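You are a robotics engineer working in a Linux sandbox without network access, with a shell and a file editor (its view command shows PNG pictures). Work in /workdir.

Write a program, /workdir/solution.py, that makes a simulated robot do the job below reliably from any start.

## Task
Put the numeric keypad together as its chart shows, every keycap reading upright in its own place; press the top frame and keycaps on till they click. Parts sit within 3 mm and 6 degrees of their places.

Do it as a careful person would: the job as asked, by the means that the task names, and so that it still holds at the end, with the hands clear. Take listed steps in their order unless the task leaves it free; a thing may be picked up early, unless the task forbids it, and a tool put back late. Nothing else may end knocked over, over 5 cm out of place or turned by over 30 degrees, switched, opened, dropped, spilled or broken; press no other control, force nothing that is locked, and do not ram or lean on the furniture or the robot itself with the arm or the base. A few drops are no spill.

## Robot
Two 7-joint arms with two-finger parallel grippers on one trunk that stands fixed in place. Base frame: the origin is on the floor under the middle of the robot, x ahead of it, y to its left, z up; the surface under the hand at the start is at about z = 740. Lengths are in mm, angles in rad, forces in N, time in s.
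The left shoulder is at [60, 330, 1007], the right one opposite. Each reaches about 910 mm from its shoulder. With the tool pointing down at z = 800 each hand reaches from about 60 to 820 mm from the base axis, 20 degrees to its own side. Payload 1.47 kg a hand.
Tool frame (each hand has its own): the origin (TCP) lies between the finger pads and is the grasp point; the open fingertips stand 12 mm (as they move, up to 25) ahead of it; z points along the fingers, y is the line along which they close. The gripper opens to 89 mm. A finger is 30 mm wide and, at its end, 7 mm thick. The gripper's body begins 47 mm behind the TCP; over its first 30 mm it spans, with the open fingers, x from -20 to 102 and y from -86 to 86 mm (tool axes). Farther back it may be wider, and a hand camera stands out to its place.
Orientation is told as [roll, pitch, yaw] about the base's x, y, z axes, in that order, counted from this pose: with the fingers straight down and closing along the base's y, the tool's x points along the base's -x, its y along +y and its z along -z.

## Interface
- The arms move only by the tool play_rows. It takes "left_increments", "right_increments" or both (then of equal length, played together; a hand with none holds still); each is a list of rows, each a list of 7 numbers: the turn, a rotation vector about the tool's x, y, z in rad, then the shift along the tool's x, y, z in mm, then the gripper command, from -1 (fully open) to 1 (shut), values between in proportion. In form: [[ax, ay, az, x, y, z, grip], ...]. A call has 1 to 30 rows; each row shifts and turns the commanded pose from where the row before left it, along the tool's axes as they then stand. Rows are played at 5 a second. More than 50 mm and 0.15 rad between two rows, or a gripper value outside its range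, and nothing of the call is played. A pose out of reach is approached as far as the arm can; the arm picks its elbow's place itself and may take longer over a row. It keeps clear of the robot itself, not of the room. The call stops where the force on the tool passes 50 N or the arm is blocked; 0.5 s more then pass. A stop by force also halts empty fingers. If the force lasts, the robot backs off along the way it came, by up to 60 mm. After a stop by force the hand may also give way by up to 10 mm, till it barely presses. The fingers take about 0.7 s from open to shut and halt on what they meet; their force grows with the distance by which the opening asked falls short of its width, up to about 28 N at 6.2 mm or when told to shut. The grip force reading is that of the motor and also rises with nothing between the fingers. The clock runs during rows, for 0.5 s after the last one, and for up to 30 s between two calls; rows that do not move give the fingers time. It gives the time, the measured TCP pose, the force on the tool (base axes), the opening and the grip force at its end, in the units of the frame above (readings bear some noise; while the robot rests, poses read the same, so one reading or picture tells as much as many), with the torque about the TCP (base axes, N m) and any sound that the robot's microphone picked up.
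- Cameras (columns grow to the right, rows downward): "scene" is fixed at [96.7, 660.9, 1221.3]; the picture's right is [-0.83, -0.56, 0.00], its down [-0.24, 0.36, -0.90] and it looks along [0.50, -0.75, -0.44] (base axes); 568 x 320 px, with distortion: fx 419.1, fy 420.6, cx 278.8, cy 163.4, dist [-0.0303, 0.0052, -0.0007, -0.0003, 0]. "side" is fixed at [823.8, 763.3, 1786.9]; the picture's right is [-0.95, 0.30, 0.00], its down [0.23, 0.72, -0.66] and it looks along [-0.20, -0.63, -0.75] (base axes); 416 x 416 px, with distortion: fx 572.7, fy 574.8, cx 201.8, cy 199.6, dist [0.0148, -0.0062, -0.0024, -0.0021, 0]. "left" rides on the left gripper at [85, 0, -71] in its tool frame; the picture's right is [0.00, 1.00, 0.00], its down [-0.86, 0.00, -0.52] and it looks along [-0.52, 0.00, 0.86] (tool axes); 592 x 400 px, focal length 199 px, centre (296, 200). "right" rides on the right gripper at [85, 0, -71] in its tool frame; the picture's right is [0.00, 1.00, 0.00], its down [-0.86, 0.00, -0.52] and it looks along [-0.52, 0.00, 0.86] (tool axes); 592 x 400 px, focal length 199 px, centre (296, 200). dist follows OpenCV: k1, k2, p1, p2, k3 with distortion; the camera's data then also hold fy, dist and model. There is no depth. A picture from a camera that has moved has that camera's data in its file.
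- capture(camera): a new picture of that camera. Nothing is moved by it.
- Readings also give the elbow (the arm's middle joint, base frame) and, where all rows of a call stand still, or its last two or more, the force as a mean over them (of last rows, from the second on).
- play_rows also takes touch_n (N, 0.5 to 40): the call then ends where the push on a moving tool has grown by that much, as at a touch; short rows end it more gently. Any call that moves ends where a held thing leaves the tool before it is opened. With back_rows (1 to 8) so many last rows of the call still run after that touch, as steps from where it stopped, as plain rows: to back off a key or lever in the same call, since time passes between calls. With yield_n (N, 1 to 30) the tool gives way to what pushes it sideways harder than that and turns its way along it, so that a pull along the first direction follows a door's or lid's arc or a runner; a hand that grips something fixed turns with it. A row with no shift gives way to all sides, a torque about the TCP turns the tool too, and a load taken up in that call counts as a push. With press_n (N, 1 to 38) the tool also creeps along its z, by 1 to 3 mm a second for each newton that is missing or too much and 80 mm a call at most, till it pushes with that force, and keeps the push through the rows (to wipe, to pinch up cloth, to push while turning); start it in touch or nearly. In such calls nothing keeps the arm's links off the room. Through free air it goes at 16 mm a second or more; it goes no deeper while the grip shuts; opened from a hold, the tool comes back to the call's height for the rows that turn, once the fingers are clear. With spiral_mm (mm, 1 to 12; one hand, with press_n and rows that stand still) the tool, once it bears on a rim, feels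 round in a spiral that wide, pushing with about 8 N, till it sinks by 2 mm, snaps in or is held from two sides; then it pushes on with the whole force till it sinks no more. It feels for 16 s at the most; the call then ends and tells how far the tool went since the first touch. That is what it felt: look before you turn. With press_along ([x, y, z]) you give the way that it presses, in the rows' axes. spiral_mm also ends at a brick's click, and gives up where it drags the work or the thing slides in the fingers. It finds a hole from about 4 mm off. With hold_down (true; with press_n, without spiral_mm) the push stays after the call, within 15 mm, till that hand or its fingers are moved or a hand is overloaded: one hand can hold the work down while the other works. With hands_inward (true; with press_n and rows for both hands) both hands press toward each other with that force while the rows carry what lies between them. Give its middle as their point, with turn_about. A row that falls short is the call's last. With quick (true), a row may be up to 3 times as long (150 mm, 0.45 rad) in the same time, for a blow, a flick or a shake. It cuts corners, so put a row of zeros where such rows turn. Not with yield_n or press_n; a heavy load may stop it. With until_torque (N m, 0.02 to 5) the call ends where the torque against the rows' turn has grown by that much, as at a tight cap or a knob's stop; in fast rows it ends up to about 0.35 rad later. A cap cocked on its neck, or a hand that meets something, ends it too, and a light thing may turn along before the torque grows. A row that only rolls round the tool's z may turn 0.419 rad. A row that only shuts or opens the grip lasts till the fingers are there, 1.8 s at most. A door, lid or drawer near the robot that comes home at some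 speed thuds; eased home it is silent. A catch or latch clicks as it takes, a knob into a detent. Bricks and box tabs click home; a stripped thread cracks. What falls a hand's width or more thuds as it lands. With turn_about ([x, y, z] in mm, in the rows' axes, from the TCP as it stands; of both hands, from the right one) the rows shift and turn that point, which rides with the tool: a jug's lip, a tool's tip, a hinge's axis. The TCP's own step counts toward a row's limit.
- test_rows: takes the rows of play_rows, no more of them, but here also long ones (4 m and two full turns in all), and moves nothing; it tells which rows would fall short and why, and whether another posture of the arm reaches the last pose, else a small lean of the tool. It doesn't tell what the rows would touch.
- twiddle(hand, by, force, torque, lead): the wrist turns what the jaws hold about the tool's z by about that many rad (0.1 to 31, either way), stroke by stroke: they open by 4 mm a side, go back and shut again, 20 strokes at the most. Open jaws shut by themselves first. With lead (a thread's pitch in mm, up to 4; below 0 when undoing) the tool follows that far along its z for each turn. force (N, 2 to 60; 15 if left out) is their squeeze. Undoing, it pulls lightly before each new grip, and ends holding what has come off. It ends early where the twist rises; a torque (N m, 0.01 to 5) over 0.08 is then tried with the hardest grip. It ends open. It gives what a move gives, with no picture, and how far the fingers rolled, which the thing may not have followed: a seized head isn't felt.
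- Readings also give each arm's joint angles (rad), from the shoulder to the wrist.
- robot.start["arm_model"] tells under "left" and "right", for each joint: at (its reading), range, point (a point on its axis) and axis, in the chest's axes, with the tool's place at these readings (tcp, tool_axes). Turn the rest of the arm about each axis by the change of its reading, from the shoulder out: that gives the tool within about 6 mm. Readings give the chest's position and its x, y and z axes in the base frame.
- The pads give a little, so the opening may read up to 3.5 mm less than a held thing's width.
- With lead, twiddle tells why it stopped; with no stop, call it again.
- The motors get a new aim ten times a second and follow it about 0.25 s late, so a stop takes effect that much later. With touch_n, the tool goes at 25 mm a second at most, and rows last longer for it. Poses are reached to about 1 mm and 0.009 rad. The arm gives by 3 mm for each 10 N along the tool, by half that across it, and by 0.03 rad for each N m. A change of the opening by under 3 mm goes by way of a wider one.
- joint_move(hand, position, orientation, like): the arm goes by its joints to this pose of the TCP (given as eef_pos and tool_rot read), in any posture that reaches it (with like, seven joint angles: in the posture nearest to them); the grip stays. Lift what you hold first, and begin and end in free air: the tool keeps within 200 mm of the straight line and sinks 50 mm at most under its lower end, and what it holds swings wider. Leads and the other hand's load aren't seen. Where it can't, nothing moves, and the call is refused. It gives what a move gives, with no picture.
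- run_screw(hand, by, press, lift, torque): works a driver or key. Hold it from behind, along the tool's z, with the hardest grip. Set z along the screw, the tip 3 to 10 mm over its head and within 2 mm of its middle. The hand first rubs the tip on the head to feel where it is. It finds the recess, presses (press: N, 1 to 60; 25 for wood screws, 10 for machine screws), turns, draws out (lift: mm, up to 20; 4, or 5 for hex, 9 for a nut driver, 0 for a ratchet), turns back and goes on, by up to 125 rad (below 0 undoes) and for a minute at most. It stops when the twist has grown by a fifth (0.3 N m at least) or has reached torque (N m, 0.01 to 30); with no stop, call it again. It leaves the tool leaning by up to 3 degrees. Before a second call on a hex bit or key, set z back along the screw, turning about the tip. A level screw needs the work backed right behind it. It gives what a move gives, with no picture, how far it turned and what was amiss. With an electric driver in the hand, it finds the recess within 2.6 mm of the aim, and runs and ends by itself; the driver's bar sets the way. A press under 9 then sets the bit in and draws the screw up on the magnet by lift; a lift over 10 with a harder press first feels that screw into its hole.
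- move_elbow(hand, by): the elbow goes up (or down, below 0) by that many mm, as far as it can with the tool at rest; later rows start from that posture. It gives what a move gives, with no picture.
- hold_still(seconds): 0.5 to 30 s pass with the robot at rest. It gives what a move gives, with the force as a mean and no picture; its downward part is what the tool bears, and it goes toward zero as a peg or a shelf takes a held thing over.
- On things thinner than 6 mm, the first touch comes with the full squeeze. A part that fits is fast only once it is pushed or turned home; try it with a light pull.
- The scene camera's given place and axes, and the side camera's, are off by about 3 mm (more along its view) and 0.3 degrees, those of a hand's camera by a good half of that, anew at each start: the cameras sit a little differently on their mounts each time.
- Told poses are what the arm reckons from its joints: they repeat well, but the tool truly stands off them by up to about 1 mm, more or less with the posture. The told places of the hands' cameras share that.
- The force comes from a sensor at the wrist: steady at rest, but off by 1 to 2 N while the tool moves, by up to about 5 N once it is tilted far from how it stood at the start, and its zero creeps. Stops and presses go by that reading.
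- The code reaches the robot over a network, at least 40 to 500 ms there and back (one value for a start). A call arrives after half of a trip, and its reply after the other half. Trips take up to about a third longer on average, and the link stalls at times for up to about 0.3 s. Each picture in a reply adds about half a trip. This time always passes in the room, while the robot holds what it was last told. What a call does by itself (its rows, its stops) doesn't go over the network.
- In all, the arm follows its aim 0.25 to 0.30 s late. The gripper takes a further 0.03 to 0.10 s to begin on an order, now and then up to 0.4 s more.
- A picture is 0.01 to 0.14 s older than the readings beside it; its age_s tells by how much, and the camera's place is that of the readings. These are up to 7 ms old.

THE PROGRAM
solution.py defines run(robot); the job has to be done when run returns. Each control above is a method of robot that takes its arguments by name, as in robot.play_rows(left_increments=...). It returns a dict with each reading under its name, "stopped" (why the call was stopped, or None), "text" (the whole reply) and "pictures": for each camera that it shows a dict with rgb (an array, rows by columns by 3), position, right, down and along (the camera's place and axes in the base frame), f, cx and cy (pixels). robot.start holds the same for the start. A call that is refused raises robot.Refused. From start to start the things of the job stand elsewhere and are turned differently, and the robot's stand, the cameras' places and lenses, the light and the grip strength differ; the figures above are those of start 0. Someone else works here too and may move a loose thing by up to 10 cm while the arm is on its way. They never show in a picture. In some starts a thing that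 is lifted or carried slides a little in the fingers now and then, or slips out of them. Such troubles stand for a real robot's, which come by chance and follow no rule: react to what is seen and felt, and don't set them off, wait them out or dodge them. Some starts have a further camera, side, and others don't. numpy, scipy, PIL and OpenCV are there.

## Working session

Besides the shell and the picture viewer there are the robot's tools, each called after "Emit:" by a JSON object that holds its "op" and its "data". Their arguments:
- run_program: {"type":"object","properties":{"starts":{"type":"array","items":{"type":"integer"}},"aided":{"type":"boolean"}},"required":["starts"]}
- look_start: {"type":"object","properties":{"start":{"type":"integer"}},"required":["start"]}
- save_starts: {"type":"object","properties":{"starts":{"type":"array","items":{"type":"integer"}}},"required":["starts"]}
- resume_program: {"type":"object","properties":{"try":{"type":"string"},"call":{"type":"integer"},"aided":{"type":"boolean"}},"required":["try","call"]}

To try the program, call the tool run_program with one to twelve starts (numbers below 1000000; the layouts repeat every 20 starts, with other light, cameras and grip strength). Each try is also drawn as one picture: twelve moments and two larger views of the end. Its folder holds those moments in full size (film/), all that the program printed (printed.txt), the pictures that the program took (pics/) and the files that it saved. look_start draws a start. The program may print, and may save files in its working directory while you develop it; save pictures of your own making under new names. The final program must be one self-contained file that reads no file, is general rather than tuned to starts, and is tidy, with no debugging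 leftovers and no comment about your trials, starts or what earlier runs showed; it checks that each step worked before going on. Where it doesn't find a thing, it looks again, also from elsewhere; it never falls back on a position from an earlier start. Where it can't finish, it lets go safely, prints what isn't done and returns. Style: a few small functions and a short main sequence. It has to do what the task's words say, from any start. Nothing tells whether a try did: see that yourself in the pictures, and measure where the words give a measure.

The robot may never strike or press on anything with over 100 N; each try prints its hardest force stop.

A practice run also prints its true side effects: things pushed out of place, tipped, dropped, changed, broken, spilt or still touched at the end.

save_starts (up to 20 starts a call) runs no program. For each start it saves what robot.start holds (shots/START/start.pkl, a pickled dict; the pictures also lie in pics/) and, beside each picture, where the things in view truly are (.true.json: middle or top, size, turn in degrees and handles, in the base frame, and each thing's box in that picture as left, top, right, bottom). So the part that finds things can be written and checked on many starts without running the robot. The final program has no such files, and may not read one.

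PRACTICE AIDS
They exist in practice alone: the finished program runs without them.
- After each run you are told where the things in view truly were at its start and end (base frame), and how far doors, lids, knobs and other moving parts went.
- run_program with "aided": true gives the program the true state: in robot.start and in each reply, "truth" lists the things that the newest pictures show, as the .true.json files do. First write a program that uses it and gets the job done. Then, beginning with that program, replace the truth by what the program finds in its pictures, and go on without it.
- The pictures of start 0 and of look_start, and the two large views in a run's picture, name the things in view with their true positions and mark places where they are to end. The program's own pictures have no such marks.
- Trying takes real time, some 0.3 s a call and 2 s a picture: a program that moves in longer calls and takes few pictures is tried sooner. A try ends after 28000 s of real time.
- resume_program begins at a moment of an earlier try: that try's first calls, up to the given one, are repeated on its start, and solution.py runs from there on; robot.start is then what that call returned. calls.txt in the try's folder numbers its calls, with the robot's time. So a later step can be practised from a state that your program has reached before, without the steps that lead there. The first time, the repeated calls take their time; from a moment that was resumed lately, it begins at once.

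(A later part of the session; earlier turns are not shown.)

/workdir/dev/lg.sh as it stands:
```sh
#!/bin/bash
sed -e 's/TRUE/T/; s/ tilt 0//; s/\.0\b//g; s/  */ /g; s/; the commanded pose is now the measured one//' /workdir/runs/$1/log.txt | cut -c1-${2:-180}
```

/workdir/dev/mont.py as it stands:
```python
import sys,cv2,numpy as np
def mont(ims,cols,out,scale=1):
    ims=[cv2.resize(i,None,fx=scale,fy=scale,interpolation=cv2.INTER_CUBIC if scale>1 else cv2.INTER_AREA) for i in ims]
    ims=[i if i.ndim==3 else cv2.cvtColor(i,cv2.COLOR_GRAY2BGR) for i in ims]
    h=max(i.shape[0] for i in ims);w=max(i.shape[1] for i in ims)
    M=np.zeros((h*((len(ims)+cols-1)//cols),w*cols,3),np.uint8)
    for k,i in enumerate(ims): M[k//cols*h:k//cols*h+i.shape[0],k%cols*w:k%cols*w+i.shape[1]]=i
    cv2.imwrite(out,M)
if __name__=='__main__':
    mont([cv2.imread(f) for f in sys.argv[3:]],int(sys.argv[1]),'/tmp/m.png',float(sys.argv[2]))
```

Emit:
{"op": "run_program", "data": {"starts": [0,4,17,6], "aided": true}}

```text
start 0: the program ran to its end; ended at 1026 s after 682 calls; force stops 0; side effects: none; picture: runs/014_start0/film.png
truly, at the start (base frame, mm): keypad case middle [572.0, -60.0, 749.0], turned -90.0 degrees; switch board middle [554.0, -229.0, 746.0], turned -114.0 degrees; top frame middle [659.0, -402.0, 750.0], turned 108.0 degrees; seven keycap middle [478.0, 57.0, 746.0], turned -103.0 degrees; eight keycap middle [677.0, 76.0, 746.0], turned -29.0 degrees; nine keycap middle [505.0, 244.0, 746.0], turned 69.0 degrees; four keycap middle [546.0, 148.0, 746.0], turned -2.0 degrees; five keycap middle [614.0, 185.0, 746.0], turned -23.0 degrees; six keycap middle [717.0, 7.0, 746.0], turned -80.0 degrees; one keycap middle [549.0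, 76.0, 746.0], turned -32.0 degrees; two keycap middle [571.0, 35.0, 746.0], turned -84.0 degrees; three keycap middle [399.0, 190.0, 746.0], turned -178.0 degrees; zero keycap middle [663.0, 143.0, 746.0], turned -79.0 degrees; plus keycap middle [445.0, -28.0, 746.0], turned 2.0 degrees; equals keycap middle [747.0, 163.0, 746.0], turned -53.0 degrees; enter keycap middle [690.0, -161.0, 746.0], turned -153.0 degrees
truly, at the end (base frame, mm): keypad case middle [564.0, -65.0, 749.0], turned -90.0 degrees; switch board middle [559.0, -64.0, 758.0], turned -90.0 degrees; top frame middle [564.0, -65.0, 765.0], turned -91.0 degrees; seven keycap middle [608.0, -39.0, 767.0], turned -91.0 degrees; eight keycap middle [607.0, -65.0, 767.0], turned -91.0 degrees; nine keycap middle [607.0, -91.0, 767.0], turned -91.0 degrees; four keycap middle [582.0, -38.0, 767.0], turned -91.0 degrees; five keycap middle [581.0, -64.0, 767.0], turned -90.0 degrees; six keycap middle [546.0, 57.0, 749.0], turned -80.0 degrees; one keycap middle [556.0, -38.0, 767.0], turned -91.0 degrees; two keycap middle [555.0, -64.0, 767.0], turned -91.0 degrees; three keycap middle [555.0, -90.0, 767.0], turned -91.0 degrees; zero keycap middle [530.0, -38.0, 767.0], turned -92.0 degrees; plus keycap middle [529.0, -64.0, 767.0], turned -91.0 degrees; equals keycap middle [529.0, -90.0, 767.0], turned -91.0 degrees; enter keycap middle [503.0, -64.0, 767.0], turned -91.0 degrees
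[113] setback: + did not go home
[370] setback: 9 did not go home
[383] setback: stopped in row 4 (right hand): the held thing left the tool; the commanded pose is now the measured one
[397] setback: stopped in row 7 (right hand): the held thing left the tool; the commanded pose is now the measured one
[411] setback: stopped in row 3 (right hand): the held thing left the tool; the commanded pose is now the measured one
[535] setback: 8 did not go home
[565] setback: 9 did not go home
[682] not done: 6

start 4: the program crashed; ended at 279 s after 198 calls; force stops 0; side effects: none; picture: runs/014_start4/film.png
truly, at the start (base frame, mm): keypad case middle [411.0, -314.0, 749.0], turned 83.0 degrees; switch board middle [667.0, -405.0, 746.0], turned 119.0 degrees; top frame middle [638.0, -587.0, 750.0], turned 61.0 degrees; seven keycap middle [753.0, -166.0, 746.0], turned -176.0 degrees; eight keycap middle [563.0, 52.0, 746.0], turned 140.0 degrees; nine keycap middle [493.0, -52.0, 746.0], turned 44.0 degrees; four keycap middle [688.0, 103.0, 746.0], turned -75.0 degrees; five keycap middle [663.0, -186.0, 746.0], turned -117.0 degrees; six keycap middle [712.0, -168.0, 746.0], turned 66.0 degrees; one keycap middle [475.0, -212.0, 746.0], turned 13.0 degrees; two keycap middle [608.0, -135.0, 746.0], turned -5.0 degrees; three keycap middle [737.0, -266.0, 746.0], turned 158.0 degrees; zero keycap middle [819.0, 21.0, 746.0], turned 37.0 degrees; plus keycap middle [474.0, -124.0, 746.0], turned -107.0 degrees; equals keycap middle [554.0, -165.0, 746.0], turned -142.0 degrees; enter keycap middle [675.0, -57.0, 746.0], turned 151.0 degrees
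truly, at the end (base frame, mm): keypad case middle [411.0, -314.0, 749.0], turned 82.0 degrees; switch board middle [555.0, -354.0, 756.0], turned 96.0 degrees; top frame middle [638.0, -587.0, 750.0], turned 61.0 degrees; seven keycap middle [753.0, -166.0, 746.0], turned -176.0 degrees; eight keycap middle [563.0, 52.0, 746.0], turned 140.0 degrees; nine keycap middle [493.0, -52.0, 746.0], turned 44.0 degrees; four keycap middle [688.0, 103.0, 746.0], turned -75.0 degrees; five keycap middle [663.0, -186.0, 746.0], turned -117.0 degrees; six keycap middle [712.0, -168.0, 746.0], turned 66.0 degrees; one keycap middle [475.0, -212.0, 746.0], turned 13.0 degrees; two keycap middle [608.0, -135.0, 746.0], turned -5.0 degrees; three keycap middle [737.0, -266.0, 746.0], turned 158.0 degrees; zero keycap middle [819.0, 21.0, 746.0], turned 37.0 degrees; plus keycap middle [474.0, -124.0, 746.0], turned -107.0 degrees; equals keycap middle [554.0, -165.0, 746.0], turned -142.0 degrees; enter keycap middle [675.0, -57.0, 746.0], turned 151.0 degrees
[56] setback: switch board did not go home
[103] setback: switch board did not go home
[150] setback: switch board did not go home
[180] setback: stopped in row 9 (right hand): the held thing left the tool; the commanded pose is now the measured one
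Traceback (most recent call last):
  File "solution.py", line 802, in run
    _run(robot)
    ~~~~^^^^^^^
  File "solution.py", line 733, in run
    job.attempt(job.work)
    ~~~~~~~~~~~^^^^^^^^^^
  File "solution.py", line 706, in attempt
    return step(*arguments)
  File "solution.py", line 721, in work
    self.find_case()
    ~~~~~~~~~~~~~~^^
TypeError: Job.find_case() missing 1 required positional argument: 'guess'

start 17: the program crashed; ended at 86 s after 60 calls; force stops 0; side effects: none; picture: runs/014_start17/film.png
truly, at the start (base frame, mm): keypad case middle [638.0, -37.0, 749.0], turned -65.0 degrees; switch board middle [600.0, -231.0, 746.0], turned -60.0 degrees; top frame middle [685.0, -442.0, 750.0], turned 176.0 degrees; seven keycap middle [590.0, 246.0, 746.0], turned -10.0 degrees; eight keycap middle [660.0, 252.0, 746.0], turned -97.0 degrees; nine keycap middle [396.0, -9.0, 746.0], turned 129.0 degrees; four keycap middle [444.0, -97.0, 746.0], turned 23.0 degrees; five keycap middle [594.0, 157.0, 746.0], turned -136.0 degrees; six keycap middle [357.0, 97.0, 746.0], turned 178.0 degrees; one keycap middle [658.0, 91.0, 746.0], turned -114.0 degrees; two keycap middle [479.0, 218.0, 746.0], turned 116.0 degrees; three keycap middle [421.0, 35.0, 746.0], turned -111.0 degrees; zero keycap middle [702.0, 184.0, 746.0], turned 142.0 degrees; plus keycap middle [501.0, 88.0, 746.0], turned 17.0 degrees; equals keycap middle [506.0, 174.0, 746.0], turned -121.0 degrees; enter keycap middle [419.0, 188.0, 746.0], turned 14.0 degrees
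truly, at the end (base frame, mm): keypad case middle [638.0, -37.0, 749.0], turned -65.0 degrees; switch board middle [573.0, -151.0, 758.0], turned -66.0 degrees; top frame middle [685.0, -442.0, 750.0], turned 176.0 degrees; seven keycap middle [590.0, 246.0, 746.0], turned -10.0 degrees; eight keycap middle [660.0, 252.0, 746.0], turned -97.0 degrees; nine keycap middle [396.0, -9.0, 746.0], turned 129.0 degrees; four keycap middle [444.0, -97.0, 746.0], turned 23.0 degrees; five keycap middle [594.0, 157.0, 746.0], turned -136.0 degrees; six keycap middle [357.0, 97.0, 746.0], turned 178.0 degrees; one keycap middle [658.0, 91.0, 746.0], turned -114.0 degrees; two keycap middle [479.0, 218.0, 746.0], turned 116.0 degrees; three keycap middle [421.0, 35.0, 746.0], turned -111.0 degrees; zero keycap middle [702.0, 184.0, 746.0], turned 142.0 degrees; plus keycap middle [501.0, 88.0, 746.0], turned 17.0 degrees; equals keycap middle [506.0, 174.0, 746.0], turned -121.0 degrees; enter keycap middle [419.0, 188.0, 746.0], turned 14.0 degrees
[42] setback: stopped in row 5 (right hand): the held thing left the tool; the commanded pose is now the measured one
Traceback (most recent call last):
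  File "solution.py", line 802, in run
    _run(robot)
    ~~~~^^^^^^^
  File "solution.py", line 733, in run
    job.attempt(job.work)
    ~~~~~~~~~~~^^^^^^^^^^
  File "solution.py", line 706, in attempt
    return step(*arguments)
  File "solution.py", line 721, in work
    self.find_case()
    ~~~~~~~~~~~~~~^^
TypeError: Job.find_case() missing 1 required positional argument: 'guess'

start 6: the program ran to its end; ended at 870 s after 605 calls; force stops 0; side effects: none; picture: runs/014_start6/film.png
truly, at the start (base frame, mm): keypad case middle [657.0, -144.0, 749.0], turned -76.0 degrees; switch board middle [491.0, -293.0, 746.0], turned -89.0 degrees; top frame middle [577.0, -507.0, 750.0], turned 36.0 degrees; seven keycap middle [394.0, 168.0, 746.0], turned 155.0 degrees; eight keycap middle [545.0, 242.0, 746.0], turned 162.0 degrees; nine keycap middle [734.0, 34.0, 746.0], turned -110.0 degrees; four keycap middle [649.0, 24.0, 746.0], turned 6.0 degrees; five keycap middle [526.0, -133.0, 746.0], turned -126.0 degrees; six keycap middle [484.0, -74.0, 746.0], turned -93.0 degrees; one keycap middle [634.0, -47.0, 746.0], turned -104.0 degrees; two keycap middle [378.0, -108.0, 746.0], turned -46.0 degrees; three keycap middle [513.0, 36.0, 746.0], turned -27.0 degrees; zero keycap middle [438.0, -102.0, 746.0], turned 28.0 degrees; plus keycap middle [831.0, 136.0, 746.0], turned 75.0 degrees; equals keycap middle [598.0, 164.0, 746.0], turned -122.0 degrees; enter keycap middle [657.0, 88.0, 746.0], turned -168.0 degrees
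truly, at the end (base frame, mm): keypad case middle [642.0, -148.0, 749.0], turned -77.0 degrees; switch board middle [638.0, -149.0, 758.0], turned -77.0 degrees; top frame middle [642.0, -148.0, 765.0], turned -77.0 degrees; seven keycap middle [679.0, -113.0, 767.0], turned -77.0 degrees; eight keycap middle [437.0, 129.0, 746.0], turned 144.0 degrees; nine keycap middle [690.0, -164.0, 767.0], turned -78.0 degrees; four keycap middle [653.0, -119.0, 767.0], turned -78.0 degrees; five keycap middle [659.0, -144.0, 767.0], turned -77.0 degrees; six keycap middle [665.0, -170.0, 767.0], turned -78.0 degrees; one keycap middle [628.0, -125.0, 767.0], turned -78.0 degrees; two keycap middle [634.0, -150.0, 767.0], turned -78.0 degrees; three keycap middle [639.0, -175.0, 767.0], turned -78.0 degrees; zero keycap middle [603.0, -130.0, 767.0], turned -77.0 degrees; plus keycap middle [831.0, 136.0, 746.0], turned 75.0 degrees; equals keycap middle [614.0, -181.0, 767.0], turned -77.0 degrees; enter keycap middle [583.0, -162.0, 768.0], turned -84.0 degrees
[59] setback: switch board did not go home
[106] setback: switch board did not go home
[153] setback: switch board did not go home
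[181] setback: the fingers missed switch board
[581] setback: 8 did not go home
[605] not done: 8, +
```

```bash
cd /workdir/dev; ./lg.sh 014_start4 | sed -n 6,16p; ./lg.sh 014_start4 | grep -E "insert|MOVED|picked|left the"; echo;  ./lg.sh 014_start17 | sed -n 6,10p; echo; ./lg.sh 014_start6 | sed -n 6,60p | grep -v -E "survey|set_down|touch_n': 3"
```

```text
[33 50s] locate 8 switch board (666.4,-406.5,740|118.4,0,0) -> (666.5,-405.1,740.4|118.4,0.1,-0.1) 0.95 T [667, -405, 746] 119
[41 64s] picked right switch board tool (658.6,-409.4,763.4|-151.6,0,0) op 66 20.4 T [667, -406, 787] 118
[45 68s] locate 9 case (410.8,-314,740|82.4,0,0) -> (410.9,-314,739.9|82.4,0.2,0.1) 0.81 T [411, -314, 749] 83
[48 72s] edges 10 switch board (414.6,-314,779.6|82.6,-0,0) off [-0.12 0.1 -0.12] [ 0.22 -0.04 0.03] 0.80
[50 75s] call right {'touch_n': 4} (408.3,-312.8,782|172.2,0.1,0) F [-2. 0.2 7.1] [0.07 0.1 ] op 57.5 9.8 touch 
[50 75s] insert switch board 6.884878033819177 seat (414.8,-314.5,752|82.4,0,0) T [416, -314, 758] 82
[54 81s] call right {'touch_n': 3} (656.9,-409.5,770.2|-151.8,-0.1,0) F [ 0.4 -0.2 0. ] [0.04 0.08] op 57.5 9.8 touch 
[56 84s] set_down right (658.6,-409.4,763.4|-151.6,0,0)
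[56 84s] PRINT setback: switch board did not go home
[74 102s] survey 2 20
[78 111s] locate 15 switch board (663.3,-406,740|118.1,0,0) -> (663,-406.5,740.2|118.1,0,-0.1) 0.88 T [664, -406, 746] 118
[41 64s] picked right switch board tool (658.6,-409.4,763.4|-151.6,0,0) op 66 20.4 T [667, -406, 787] 118
[50 75s] insert switch board 6.884878033819177 seat (414.8,-314.5,752|82.4,0,0) T [416, -314, 758] 82
[85 123s] picked right switch board tool (655.1,-410.8,763.2|-151.9,0,0) op 66 21.9 T [664, -406, 786] 118
[96 138s] insert switch board 1.8388087861141003 seat (414.4,-314.8,752|82,0,0) T [415, -315, 760] 82 tilt 2
[132 188s] picked right switch board tool (655.7,-411.7,763.3|-152.4,0,0) op 66 21.1 T [664, -408, 787] 118
[143 204s] insert switch board 2.089653000115163 seat (414.1,-315.1,752|81.9,0,0) T [414, -315, 760] 83 tilt 2
[179 256s] picked right switch board tool (656.4,-409.6,763.3|-152.4,0,0) op 66 20.8 T [664, -405, 786] 118
[180 258s] MOVED switch board [664, -405, 786] 118 -> [555, -354, 756] 96 7 hand (406.3,-292.6,812|156.8,0.3,-0.1)
[180 258s] call right {} (406.3,-292.6,812|156.8,0.3,-0.1) F [-1.7 1. -0.3] [-0.1 -0.16] op 54.1 0.1 stopped in row 9 (right hand): the held thing left the tool 
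[180 258s] PRINT setback: stopped in row 9 (right hand): the held thing left the tool

[30 42s] mount [-0.24 0.45 -2.95] [1.95 0.36 0.23] (637.5,-36.7,740|-65.4,0,0) 0.17
[33 50s] locate 8 switch board (600.7,-230.9,740|-59.5,0,0) -> (599.8,-230.2,740.3|-59.4,-0.2,0) 0.90 T [600, -231, 746] -60
[41 64s] picked right switch board tool (607.5,-225.6,763.4|-149.4,0,0) op 66.1 28 T [600, -231, 786] -60
[42 66s] MOVED switch board [600, -231, 786] -60 -> [573, -151, 758] -66 15 hand (572.7,-121.3,811.8|-154,0.1,-0.4)
[42 66s] call right {} (572.7,-121.3,811.8|-154,0.1,-0.4) F [-0.6 0.8 -0.6] [-0.11 -0.07] op 53.6 0.1 stopped in row 5 (right hand): the held thing left the tool 

[34 53s] locate 8 switch board (492.6,-295.9,740|-89.4,0,0) -> (491.3,-293.7,740.3|-89.5,-0.1,0) 0.96 T [491, -293, 746] -89
[41 66s] picked right switch board tool (500.3,-293.7,763.3|-179.5,0,0) op 66 27.9 T [491, -293, 787] -89
[44 68s] locate 9 case (656.8,-145.4,740|-76.3,0,0) -> (666.4,-143.3,739.9|103.7,-0.1,0) 0.80 T [657, -144, 749] -76
[48 75s] edges 10 switch board (670.6,-142.1,778.5|103.7,0.2,-0.2) off [ 0.89 0.09 -1.32] [ 0.02 0.2 -0.23] 0.76
[50 78s] call right {'touch_n': 4} (660.4,-143.2,782.4|13.8,0,0) F [-0.2 0.1 -0.2] [-0.02 -0.05] op 66 27.7 touch 
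[50 78s] insert switch board 6.04301041039912 seat (670.3,-142.3,752|103.7,0,0) T [670, -141, 764] 104
[59 95s] PRINT setback: switch board did not go home
[81 123s] locate 15 switch board (493,-294.5,740|-89.1,0,0) -> (492.7,-294.9,740.2|-89.1,-0.1,0.1) 0.88 T [493, -294, 746] -89
[88 136s] picked right switch board tool (501.7,-294.7,763.2|-179.1,0,0) op 66 27.8 T [492, -295, 787] -89
[91 140s] locate 16 case (666.4,-143.3,740|103.7,0,0) -> (656.7,-145.2,739.8|-76.3,-0.1,-0.1) 0.88 T [657, -144, 749] -76
[94 144s] edges 17 switch board (652.8,-146.7,779.2|-76.3,-0.1,-0.2) off [-1.34 -0.37 -0.88] [ 0.01 -0.06 -0.21] 0.85
[97 149s] call right {'touch_n': 4} (662.9,-142.7,776|-166.3,0.1,-0.2) F [-0.4 0.5 0.5] [-0.13 -0.12] op 66 28.1 touch 
[98 151s] call right {'press_n': 6, 'yield_n': 2} (662.7,-142.7,775.9|-166.4,0.3,-0.2) F [0.5 0.4 3.7] [-0.2 -0.14] op 66 27.5 None 
[99 153s] insert switch board 2.1798385998372396 seat (652.8,-146.2,752|-76.3,0,0) T [653, -145, 761] -76 tilt 2
[106 164s] PRINT setback: switch board did not go home
[128 191s] locate 22 switch board (491.6,-295.1,740|-89.2,0,0) -> (491.6,-294.9,740.4|-89.2,-0.1,0) 0.91 T [492, -294, 746] -89
[135 204s] picked right switch board tool (500.6,-294.8,763.4|-179.2,0,0) op 66 27.9 T [490, -294, 786] -89
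[138 206s] locate 23 case (656.7,-145.2,740|-76.3,0,0) -> (665.6,-143.4,740.1|103.5,0.2,0.1) 0.76 T [656, -145, 749] -76
[143 214s] edges 24 switch board (670.4,-142,779.6|103.4,0.1,0.2) off [ 1.05 0.51 -0.99] [-0.12 0.06 0.25] 0.86
[145 217s] call right {'touch_n': 4} (660.2,-144.6,781.7|13.5,-0.6,0) F [-0.8 0.5 1.8] [-0.14 -0.2 ] op 66 28 touch 
[145 217s] insert switch board 5.749896781945608 seat (669.5,-142.5,752|103.5,0,0) T [670, -142, 764] 103
[153 233s] PRINT setback: switch board did not go home
[175 262s] locate 29 switch board (491.6,-295.4,740|-89.2,0,0) -> (491.5,-295.6,740.2|-89.2,-0.1,0.1) 0.87 T [491, -295, 746] -89
[177 267s] MOVED switch board [491, -295, 746] -89 -> [543, -300, 746] -89 0 hand (500.2,-295.6,802.5|-179.2,-0.1,0.4)
[178 269s] MOVED switch board [543, -300, 746] -89 -> [554, -301, 746] -89 0 hand (500.3,-295.7,782.7|-179.1,-0.1,0.4)
[181 274s] PRINT setback: the fingers missed switch board
[204 302s] locate 34 switch board (554.2,-302.7,740|-89,0,0) -> (554,-302.8,740.3|-89.1,-0,0) 0.87 T [554, -302, 746] -89
[211 315s] picked right switch board tool (563,-302.7,763.3|-179.1,0,0) op 66 27.9 T [554, -303, 786] -89
[215 320s] locate 35 case (665.6,-143.4,740|103.5,0,0) -> (656,-145.1,739.9|-76.4,-0,-0.1) 0.91 T [656, -145, 749] -76
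[218 324s] edges 36 switch board (651.1,-147.5,779.9|-75.9,-0.1,-0.4) off [-0.81 -0.57 -0.32] [ 0.5 -0.13 -0.39] 0.88
[221 329s] call right {'touch_n': 4} (660.9,-143,775.6|-166.3,0.1,0.2) F [-0.2 0.6 1.4] [-0.17 0.04] op 66 28 touch 
[222 331s] call right {'press_n': 6, 'yield_n': 2} (660.9,-142.8,775.5|-166.3,0.5,0.2) F [0.5 0.3 2.9] [-0.01 -0.28] op 66 27.6 None 
[223 333s] insert switch board 1.2100856694310096 seat (652.1,-146.1,752|-76.4,0,0) T [651, -145, 760] -76 tilt 1
[229 345s] locate 37 top frame (576.9,-506.3,740|35.5,0,0) -> (577.1,-507.4,740.1|35.6,0.1,-0.1) 0.97 T [577, -507, 750] 36
[236 356s] picked right top frame tool (535.8,-449.6,775.4|-144.4,0,0) op 13.9 27.7 T [577, -507, 790] 36
[239 360s] locate 38 case with the board (656,-145.1,740|-76.4,0,0) -> (655.3,-145.3,740|-76.6,-0.4,0.4) 0.92 T [656, -144, 749] -76
[242 363s] edges 39 top frame (654.9,-145.3,779.6|-76.5,0.3,0.2) off [-0.2 -0.26 -0.07] [0.11 0.29 0.24] 0.94
[245 368s] call right {'touch_n': 4} (724.8,-127.3,789.8|103.5,0.2,0.4) F [-1.9 0.9 0.6] [-0.08 -0.18] op 13.9 28.2 touch {'heard': 'snap'}
[245 368s] insert top frame -0.373638416684571 seat (655.3,-145.3,755|-76.6,0,0) T [656, -144, 765] -76
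[267 392s] read 44 [ 375.34 -111.42 740. ] -> 2 (377.8,-108.5,740|-46.4,0,0) 0.956 T [378, -108, 746] -46
[274 403s] picked right 2 tool (377.8,-108.5,770.7|-46.4,0,0) op 16.8 28.2 T [378, -108, 786] -46
[277 406s] edges 45 top frame (655.9,-145,754.8|-76.5,0,-0) off [ 0.57 0.34 -0.2 ] [ 0.17 0. -0.02] 0.95
[280 410s] call right {'touch_n': 4} (648.7,-147,792.5|-76.8,-0.2,0.4) F [-0.4 0.5 0.9] [-0.09 -0.06] op 16.8 27.8 touch 
[281 413s] call right {'press_n': 18, 'yield_n': 2} (648.2,-147.1,791.3|-76.8,0,0.6) F [-2.1 0. 17.4] [-0.17 0.06] op 16.8 28.3 None {'heard': 'snap'}
```

```bash
cd /workdir/dev; ./lg.sh 014_start0 | sed -n 6,48p;  ./lg.sh 014_start0 | grep -B2 -A1 -E "MOVED [a-z]* keycap"
```

```text
[29 44s] mount [-0.24 0.86 -2.26] [ 0.81 -1.44 -0.87] (572.4,-60,740|-90.2,0,0) 0.11
[32 52s] locate 8 switch board (554,-228.9,740|-114.6,0,0) -> (554.1,-228.9,740.3|-114.7,-0.1,0.1) 0.96 T [554, -229, 746] -114
[39 65s] picked right switch board tool (562.2,-232.7,763.4|155.3,0,0) op 66.1 27.9 T [554, -230, 786] -114
[42 67s] locate 9 case (572.4,-60,740|-90.2,0,0) -> (572.1,-60.2,739.9|-90.1,0,-0.3) 0.69 T [572, -60, 749] -90
[45 70s] edges 10 switch board (568.7,-60,778.9|-90.2,-0.3,-0) off [ 0.52 0.44 -1.17] [-0.12 -0.32 -0.02] 0.88
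[48 75s] call right {'touch_n': 4} (577,-60.3,776.7|180,0,-0.3) F [0. 0. 0.9] [-0.06 -0.03] op 66.1 28.3 touch 
[49 78s] call right {'press_n': 6, 'yield_n': 2} (577,-60.3,776.4|180,0,0) F [-2. -0.7 5.9] [0.14 0.2 ] op 66.1 28 None 
[50 80s] insert switch board 0.8257966342085865 seat (568.1,-60.2,752|-90.1,0,0) T [568, -60, 759] -90 tilt 1
[56 93s] locate 11 top frame (657.8,-402.1,740|107.4,0,0) -> (658.8,-401.7,740.1|107.5,-0.1,-0.1) 0.95 T [659, -402, 750] 108
[63 107s] picked right top frame tool (591.1,-423.1,775.5|107.5,0,0) op 13.9 28 T [658, -402, 790] 108
[67 113s] locate 12 case with the board (572.1,-60.2,740|-90.1,0,0) -> (572.4,-59.9,739.9|-90.2,0.2,0.2) 0.97 T [572, -60, 749] -90
[70 116s] edges 13 top frame (571.8,-58.2,780.4|-90,-0.4,-0.1) off [0.1 1.25 1.58] [ 0.23 -0.42 -0.12] 0.68
[73 121s] call right {'touch_n': 4} (642.7,-61,789.8|-90.4,0.1,0) F [0.1 1.5 1. ] [-0.09 -0.04] op 13.9 28.2 touch {'heard': 'snap'}
[73 121s] insert top frame 0.8374611167510011 seat (572.4,-59.9,755|-90.2,0,0) T [572, -60, 765] -90
[91 143s] survey 2 15
[94 148s] read 18 [440.16 -29. 740. ] -> + (445.2,-28,740|2.6,0,0) 0.993 T [445, -28, 746] 2
[101 159s] picked right + tool (445.2,-28,770.7|-87.4,0,0) op 16.8 27.9 T [446, -28, 787] 3
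[104 163s] edges 19 top frame (572.4,-60.1,755|-90.7,-0,0) off [-0.04 -0.2 -0.03] [-0.52 -0. 0. ] 0.97
[106 166s] call right {'touch_n': 4} (538.7,-60.8,796.3|179.4,0.1,-0.1) F [-0.2 -0.4 1.4] [-0.01 0.04] op 15.7 27.5 touch 
[106 166s] insert + 4.600000000000023 seat (538.4,-59.7,761|-90.7,0,0) T [539, -60, 768] -91 tilt 6
[111 175s] call right {'touch_n': 3} (444.2,-27.9,775.3|-87.5,-0.1,0) F [0.1 0.1 0.3] [-0.02 0. ] op 15.1 26.9 touch 
[113 177s] set_down right (445.2,-28,770.7|-87.4,0,0)
[113 177s] PRINT setback: + did not go home
[118 181s] read 20 [475.52 57.81 740. ] -> 7 (478.4,57.1,740|-104.7,0,0) 0.973 T [478, 57, 746] -103
[125 194s] picked right 7 tool (478.4,57.1,770.7|-14.7,0,0) op 17.1 28.2 T [478, 58, 786] -104
[128 197s] edges 21 top frame (572.2,-60.1,755.1|-90.6,-0,-0) off [-0.18 -0. 0.12] [ 0.07 -0.02 -0. ] 0.95
[131 201s] call right {'touch_n': 4} (615.3,-34.2,793.1|-0.7,0.2,0.1) F [0.2 0.1 0.4] [-0.02 0.04] op 16.8 28.5 touch 
[132 204s] call right {'press_n': 18, 'yield_n': 2} (615.9,-34.2,791.8|-0.8,-0.3,0.2) F [-1.4 -1.2 18.3] [-0.02 0.12] op 16.8 28.3 None {'heard': 'snap'}
[133 206s] insert 7 1.1368683772161603e-13 seat (616.5,-34.6,761|-90.6,0,0) T [615, -35, 767] -90
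[138 212s] read 22 [398.83 192.89 740. ] -> 3 (399.1,189.9,740|-178.4,0,0) 0.971 T [399, 190, 746] -178
[143 223s] elbow right (398.5,190.2,780.1|-178.3,-0.2,-0.1) [ 179. -128.1 1191. ] [ 1.05 0.73 -0.07 1.55 0.07 0.87 0.92]
[144 225s] elbow right (398.4,189.8,771.2|-178.3,-0.2,-0.1) [ 181.1 -126. 1187. ] [ 1.05 0.74 -0.07 1.55 0.07 0.85 0.92]
[145 227s] elbow right (398.4,189.8,771.2|-178.3,-0.2,-0.1) [ 181.1 -126. 1187. ] [ 1.05 0.74 -0.07 1.55 0.07 0.85 0.92]
[146 228s] picked right 3 tool (399.1,189.9,770.7|-178.4,0,0) op 16.8 28.1 T [399, 190, 785] -179 tilt 1
[149 232s] edges 23 top frame (571.6,-60.6,755.2|-90.7,-0,-0) off [-0.61 -0.46 0.24] [-0.05 -0.02 -0. ] 0.79
[152 236s] call right {'touch_n': 4} (563.4,-86.2,792.7|-90.6,0.1,-0.3) F [-0.3 -0.4 0.5] [-0.01 -0.02] op 16.8 27.6 touch 
[153 239s] call right {'press_n': 18, 'yield_n': 2} (563.5,-86.7,791.6|-90.5,0.3,0) F [-1.3 -1.3 18.2] [-0.11 0.13] op 16.8 28.1 None {'heard': 'snap'}
[154 241s] insert 3 -0.1999999999999318 seat (563.3,-86.5,761|-90.7,0,0) T [562, -88, 767] -91
[159 246s] read 24 [570.27 35.57 740. ] -> 2 (571.9,35.3,740|-84.7,0,0) 0.976 T [571, 35, 746] -84
[166 257s] picked right 2 tool (571.9,35.3,770.7|-84.7,0,0) op 17.1 28 T [572, 36, 786] -84
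[169 260s] edges 25 top frame (570.2,-60.9,755.1|-90.9,-0,0) off [-1.43 -0.36 0.05] [-0.23 -0.02 0. ] 0.95
[172 265s] call right {'touch_n': 4} (562.7,-61,792.7|-91.1,-0.1,-0.3) F [0.1 0.4 0.4] [-0.04 0.03] op 16.8 28.1 touch 
[173 267s] call right {'press_n': 18, 'yield_n': 2} (562.6,-61,791.6|-91.1,0.1,-0.2) F [-0.4 -0.9 16.7] [-0.1 0.1] op 16.8 28.2 None {'heard': 'snap'}
[375 588s] read 42 [502. 112. 740.] -> 6 (503.3,110.1,740|-76.1,0,0) 0.972 T [503, 110, 746] -78
[382 600s] picked right 6 tool (503.3,110.1,770.7|-76.1,0,0) op 16.8 28.2 T [503, 109, 786] -76
[383 601s] MOVED six keycap [503, 109, 786] -76 -> [546, 57, 749] -80 95 hand (533.8,36.8,811.2|-81.4,-0.1,0.4)
[383 601s] call right {} (533.8,36.8,811.2|-81.4,-0.1,0.4) F [ 2.4 -2.3 -1.1] [0.23 0.36] op 5.2 0 stopped in row 4 (right hand): the held thing left the tool 
--
[389 607s] read 43 [442. 108. 740.] -> 8 (442.2,105.6,740|-35.3,0,0) 0.961 T [442, 106, 746] -35
[396 618s] picked right 8 tool (442.2,105.6,770.7|-125.3,0,0) op 16.8 28.1 T [440, 105, 787] -35 tilt 1
[397 620s] MOVED eight keycap [440, 105, 787] -35 -> [446, 99, 746] -35 0 hand (562.4,-10.5,810.6|-164,-0.1,-0.2)
[397 620s] call right {} (562.4,-10.5,810.6|-164,-0.1,-0.2) F [ 1.7 0. -0.9] [0.03 0.24] op 4.9 0.1 stopped in row 7 (right hand): the held thing left the tool 
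--
[403 627s] read 44 [388. 136. 740.] -> 5 (387.4,133.9,740|-36.8,0,0) 0.969 T [387, 134, 746] -38
[410 639s] picked right 5 tool (387.4,133.9,770.7|-126.8,0,0) op 15.7 0.1 T [387, 134, 749] -37 tilt 16
[411 640s] MOVED five keycap [387, 134, 749] -37 -> [388, 134, 746] -37 0 hand (412,108,811.8|-134.1,-0.1,0)
[411 640s] call right {} (412,108,811.8|-134.1,-0.1,0) F [-0.8 -0.4 -1. ] [ 0.11 -0.04] op 5.2 0.1 stopped in row 3 (right hand): the held thing left the tool 
```

```bash
cd /workdir/dev; ./lg.sh 014_start6 | grep -A12 "picked right ENTER" | grep -v elbow; ./lg.sh 014_start6 | grep -B8 "8 did not"| grep -v elbow;  ./lg.sh 014_start6 | tail -3; ./lg.sh 014_start0 | grep -B7 -E "[89] did not" | grep -v -E "elbow|set_down"; python3 mont.py 2 1.2 ../runs/014_start6/map[16].png ../runs/014_start6/film/11* ../runs/014_start17/film/11*
```

```text
[528 758s] picked right ENTER tool (546,98.6,770.7|-171,0,0) op 16.3 27.7 T [546, 98, 786] -171
[531 762s] edges 73 top frame (646.1,-147.1,754.8|-76.8,-0,-0.1) off [-0.98 -0.4 -0.16] [ 0.03 -0.01 -0.08] 0.83
[533 764s] call right {'touch_n': 4} (588.2,-160.5,794.2|-76.4,0,0.1) F [-0.3 0.7 0.8] [-0.1 -0.05] op 16.3 27.8 touch 
[534 767s] call right {'press_n': 18, 'yield_n': 2} (588,-160.2,792.8|-76.5,0,0.1) F [-3.7 -0.8 19.7] [-0.15 0.03] op 16.3 28 None {'heard': 'snap'}
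[535 769s] MOVED seven keycap [684, -111, 767] -76 -> [681, -112, 767] -76 0 hand (585.6,-160.8,792.9|-76.5,0,0.2)
[535 769s] insert ENTER 1.2000000000000455 seat (587.7,-160.8,761|-76.8,0,0) T [586, -161, 767] -77
[540 774s] read 74 [492. 154. 740.] -> = (492.9,152.7,740|-127.3,0,0) 0.975 T [493, 154, 746] -127
[547 785s] picked right = tool (492.9,152.7,770.7|-127.3,0,0) op 16.8 28 T [494, 153, 786] -127 tilt 1
[550 789s] edges 75 top frame (644.9,-147.1,754.9|-76.7,-0,0) off [-1.16 -0.07 -0.07] [ 0.14 -0.04 0.02] 0.69
[553 793s] call right {'touch_n': 4} (618.5,-180.1,793.3|-76.8,0,-0.1) F [-0.6 0.2 1.3] [-0.06 -0.06] op 16.8 27.7 touch 
[554 795s] call right {'press_n': 18, 'yield_n': 2} (617.9,-180,792.1|-76.8,0,-0.1) F [-3. -0.4 18.7] [-0.13 0.09] op 16.8 28.1 None {'heard': 'snap'}
[555 797s] call right {'press_n': 1, 'yield_n': 2} (615.2,-180.7,792.1|-76.8,0,-0.3) F [0.3 0.5 3. ] [-0.05 -0.07] op 16.8 28 None {'heard': 'pop'}
[555 797s] insert = 0.40000000000009095 seat (617.9,-180.3,761|-76.7,0,0) T [615, -181, 767] -77 tilt 1
[556 798s] call right {} (615.1,-180.7,791.6|-76.8,0,-0.2) F [0.5 0.6 0.6] [-0.03 -0.09] op 20.4 0.1 None {'heard': 'pop'}
[560 803s] read 76 [436. 130. 740.] -> 8 (437,128.8,740|144.3,0,0) 0.930 T [437, 130, 746] 144
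[567 814s] picked right 8 tool (437,128.8,770.7|-125.7,0,0) op 16.8 27.5 T [437, 129, 786] 144 tilt 2
[571 820s] edges 77 top frame (643.1,-148.2,754.8|-77.2,-0,0) off [-1.88 -1.06 -0.22] [-0.58 -0.02 0.01] 0.99
[573 823s] call right {'touch_n': 4} (686.6,-137.3,795.3|13.1,0,-0.1) F [-0.7 0.3 0.6] [-0.07 -0.04] op 16.8 28.4 touch 
[573 823s] insert 8 3.6000000000000227 seat (686,-138.5,761|-77.2,0,0) T [687, -137, 770] -77 tilt 2
[579 834s] call right {'touch_n': 3} (437.7,128.8,771.7|-125.5,0.2,0) F [-0.5 0.7 0.8] [-0.09 -0.08] op 16.8 28.1 touch 
[581 836s] set_down right (437,128.8,770.7|-125.7,0,0)
[581 836s] PRINT setback: 8 did not go home
[601 864s] insert 9 0.40000000000009095 seat (692.2,-163.9,761|-77.2,0,0) T [690, -164, 767] -78 tilt 1
[605 870s] PRINT not done: 8, +
[605 870s] real 689.246057510376 cpu 51.948866035 pics 79 tucks 7 camoff [ -0.22 36. 104.09]
[349 547s] read 40 [460. 182. 740.] -> 9 (460.5,180.4,740|61.2,0,0) 0.968 T [460, 180, 746] 61
[356 559s] picked right 9 tool (460.5,180.4,770.7|-28.8,0,0) op 16.8 28.4 T [460, 181, 786] 61 tilt 1
[360 565s] edges 41 top frame (569.2,-62,755|-90.8,0,-0) off [-0.39 -0.36 -0.02] [-0.05 0.01 -0. ] 1.00
[362 569s] call right {'touch_n': 4} (612.9,-89.3,795.1|179.2,-0.5,-0.2) F [-0.2 0.4 0. ] [-0.01 0.08] op 16.8 27.8 touch 
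[362 569s] insert 9 3.400000000000091 seat (612.8,-88.6,761|-90.8,0,0) T [614, -89, 769] -91 tilt 1
[368 581s] call right {'touch_n': 3} (461.7,180.6,771.7|-29.3,-0.1,0.2) F [0.6 0.4 0.5] [0. 0.11] op 16.8 27.7 touch 
[370 583s] PRINT setback: 9 did not go home
--
[515 786s] read 57 [446.25 100.77 740. ] -> 8 (446.1,98.9,740|-34.5,0,0) 0.962 T [446, 99, 746] -35
[523 801s] picked right 8 tool (446.1,98.9,770.7|-124.5,0,0) op 16.8 28.1 T [445, 99, 786] -35
[526 804s] edges 58 top frame (566.1,-63.4,755|-90.5,0,0) off [-0.72 0.43 0.03] [0.03 0. 0.01] 0.95
[528 807s] call right {'touch_n': 4} (610.4,-64.4,795.2|179.5,-0.1,0.2) F [0.4 0.2 0.2] [-0.01 0.09] op 16.8 28 touch 
[528 807s] insert 8 3.5000000000001137 seat (610.1,-63.8,761|-90.5,0,0) T [611, -64, 771] -91
[533 816s] call right {'touch_n': 3} (445.7,100.2,770.5|-124.4,0,-0.1) F [0.4 0.5 0.2] [-0.03 0.08] op 16.8 27.9 touch 
[535 819s] PRINT setback: 8 did not go home
--
[543 828s] read 60 [463. 184.09 740. ] -> 9 (461.9,181.1,740|60.9,0,0) 0.964 T [461, 181, 746] 60
[550 841s] picked right 9 tool (461.9,181.1,770.7|-29.1,0,0) op 16.8 27.4 T [461, 182, 786] 61
[555 849s] edges 61 top frame (566,-63.4,755|-90.7,0,0) off [-0.05 -0. 0.04] [-0.18 0.02 0.02] 0.97
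[557 852s] call right {'touch_n': 4} (610.2,-91.4,796.3|178.9,0.1,0) F [0.3 0.3 0.7] [-0.01 0.07] op 16.8 27.3 touch 
[557 852s] insert 9 4.600000000000023 seat (609.7,-90,761|-90.7,0,0) T [612, -91, 771] -91
[563 864s] call right {'touch_n': 3} (460.8,181.5,771.4|-29,0.2,0) F [0.5 0.5 0.1] [-0.02 0.09] op 16.8 27.1 touch 
[565 866s] PRINT setback: 9 did not go home
```

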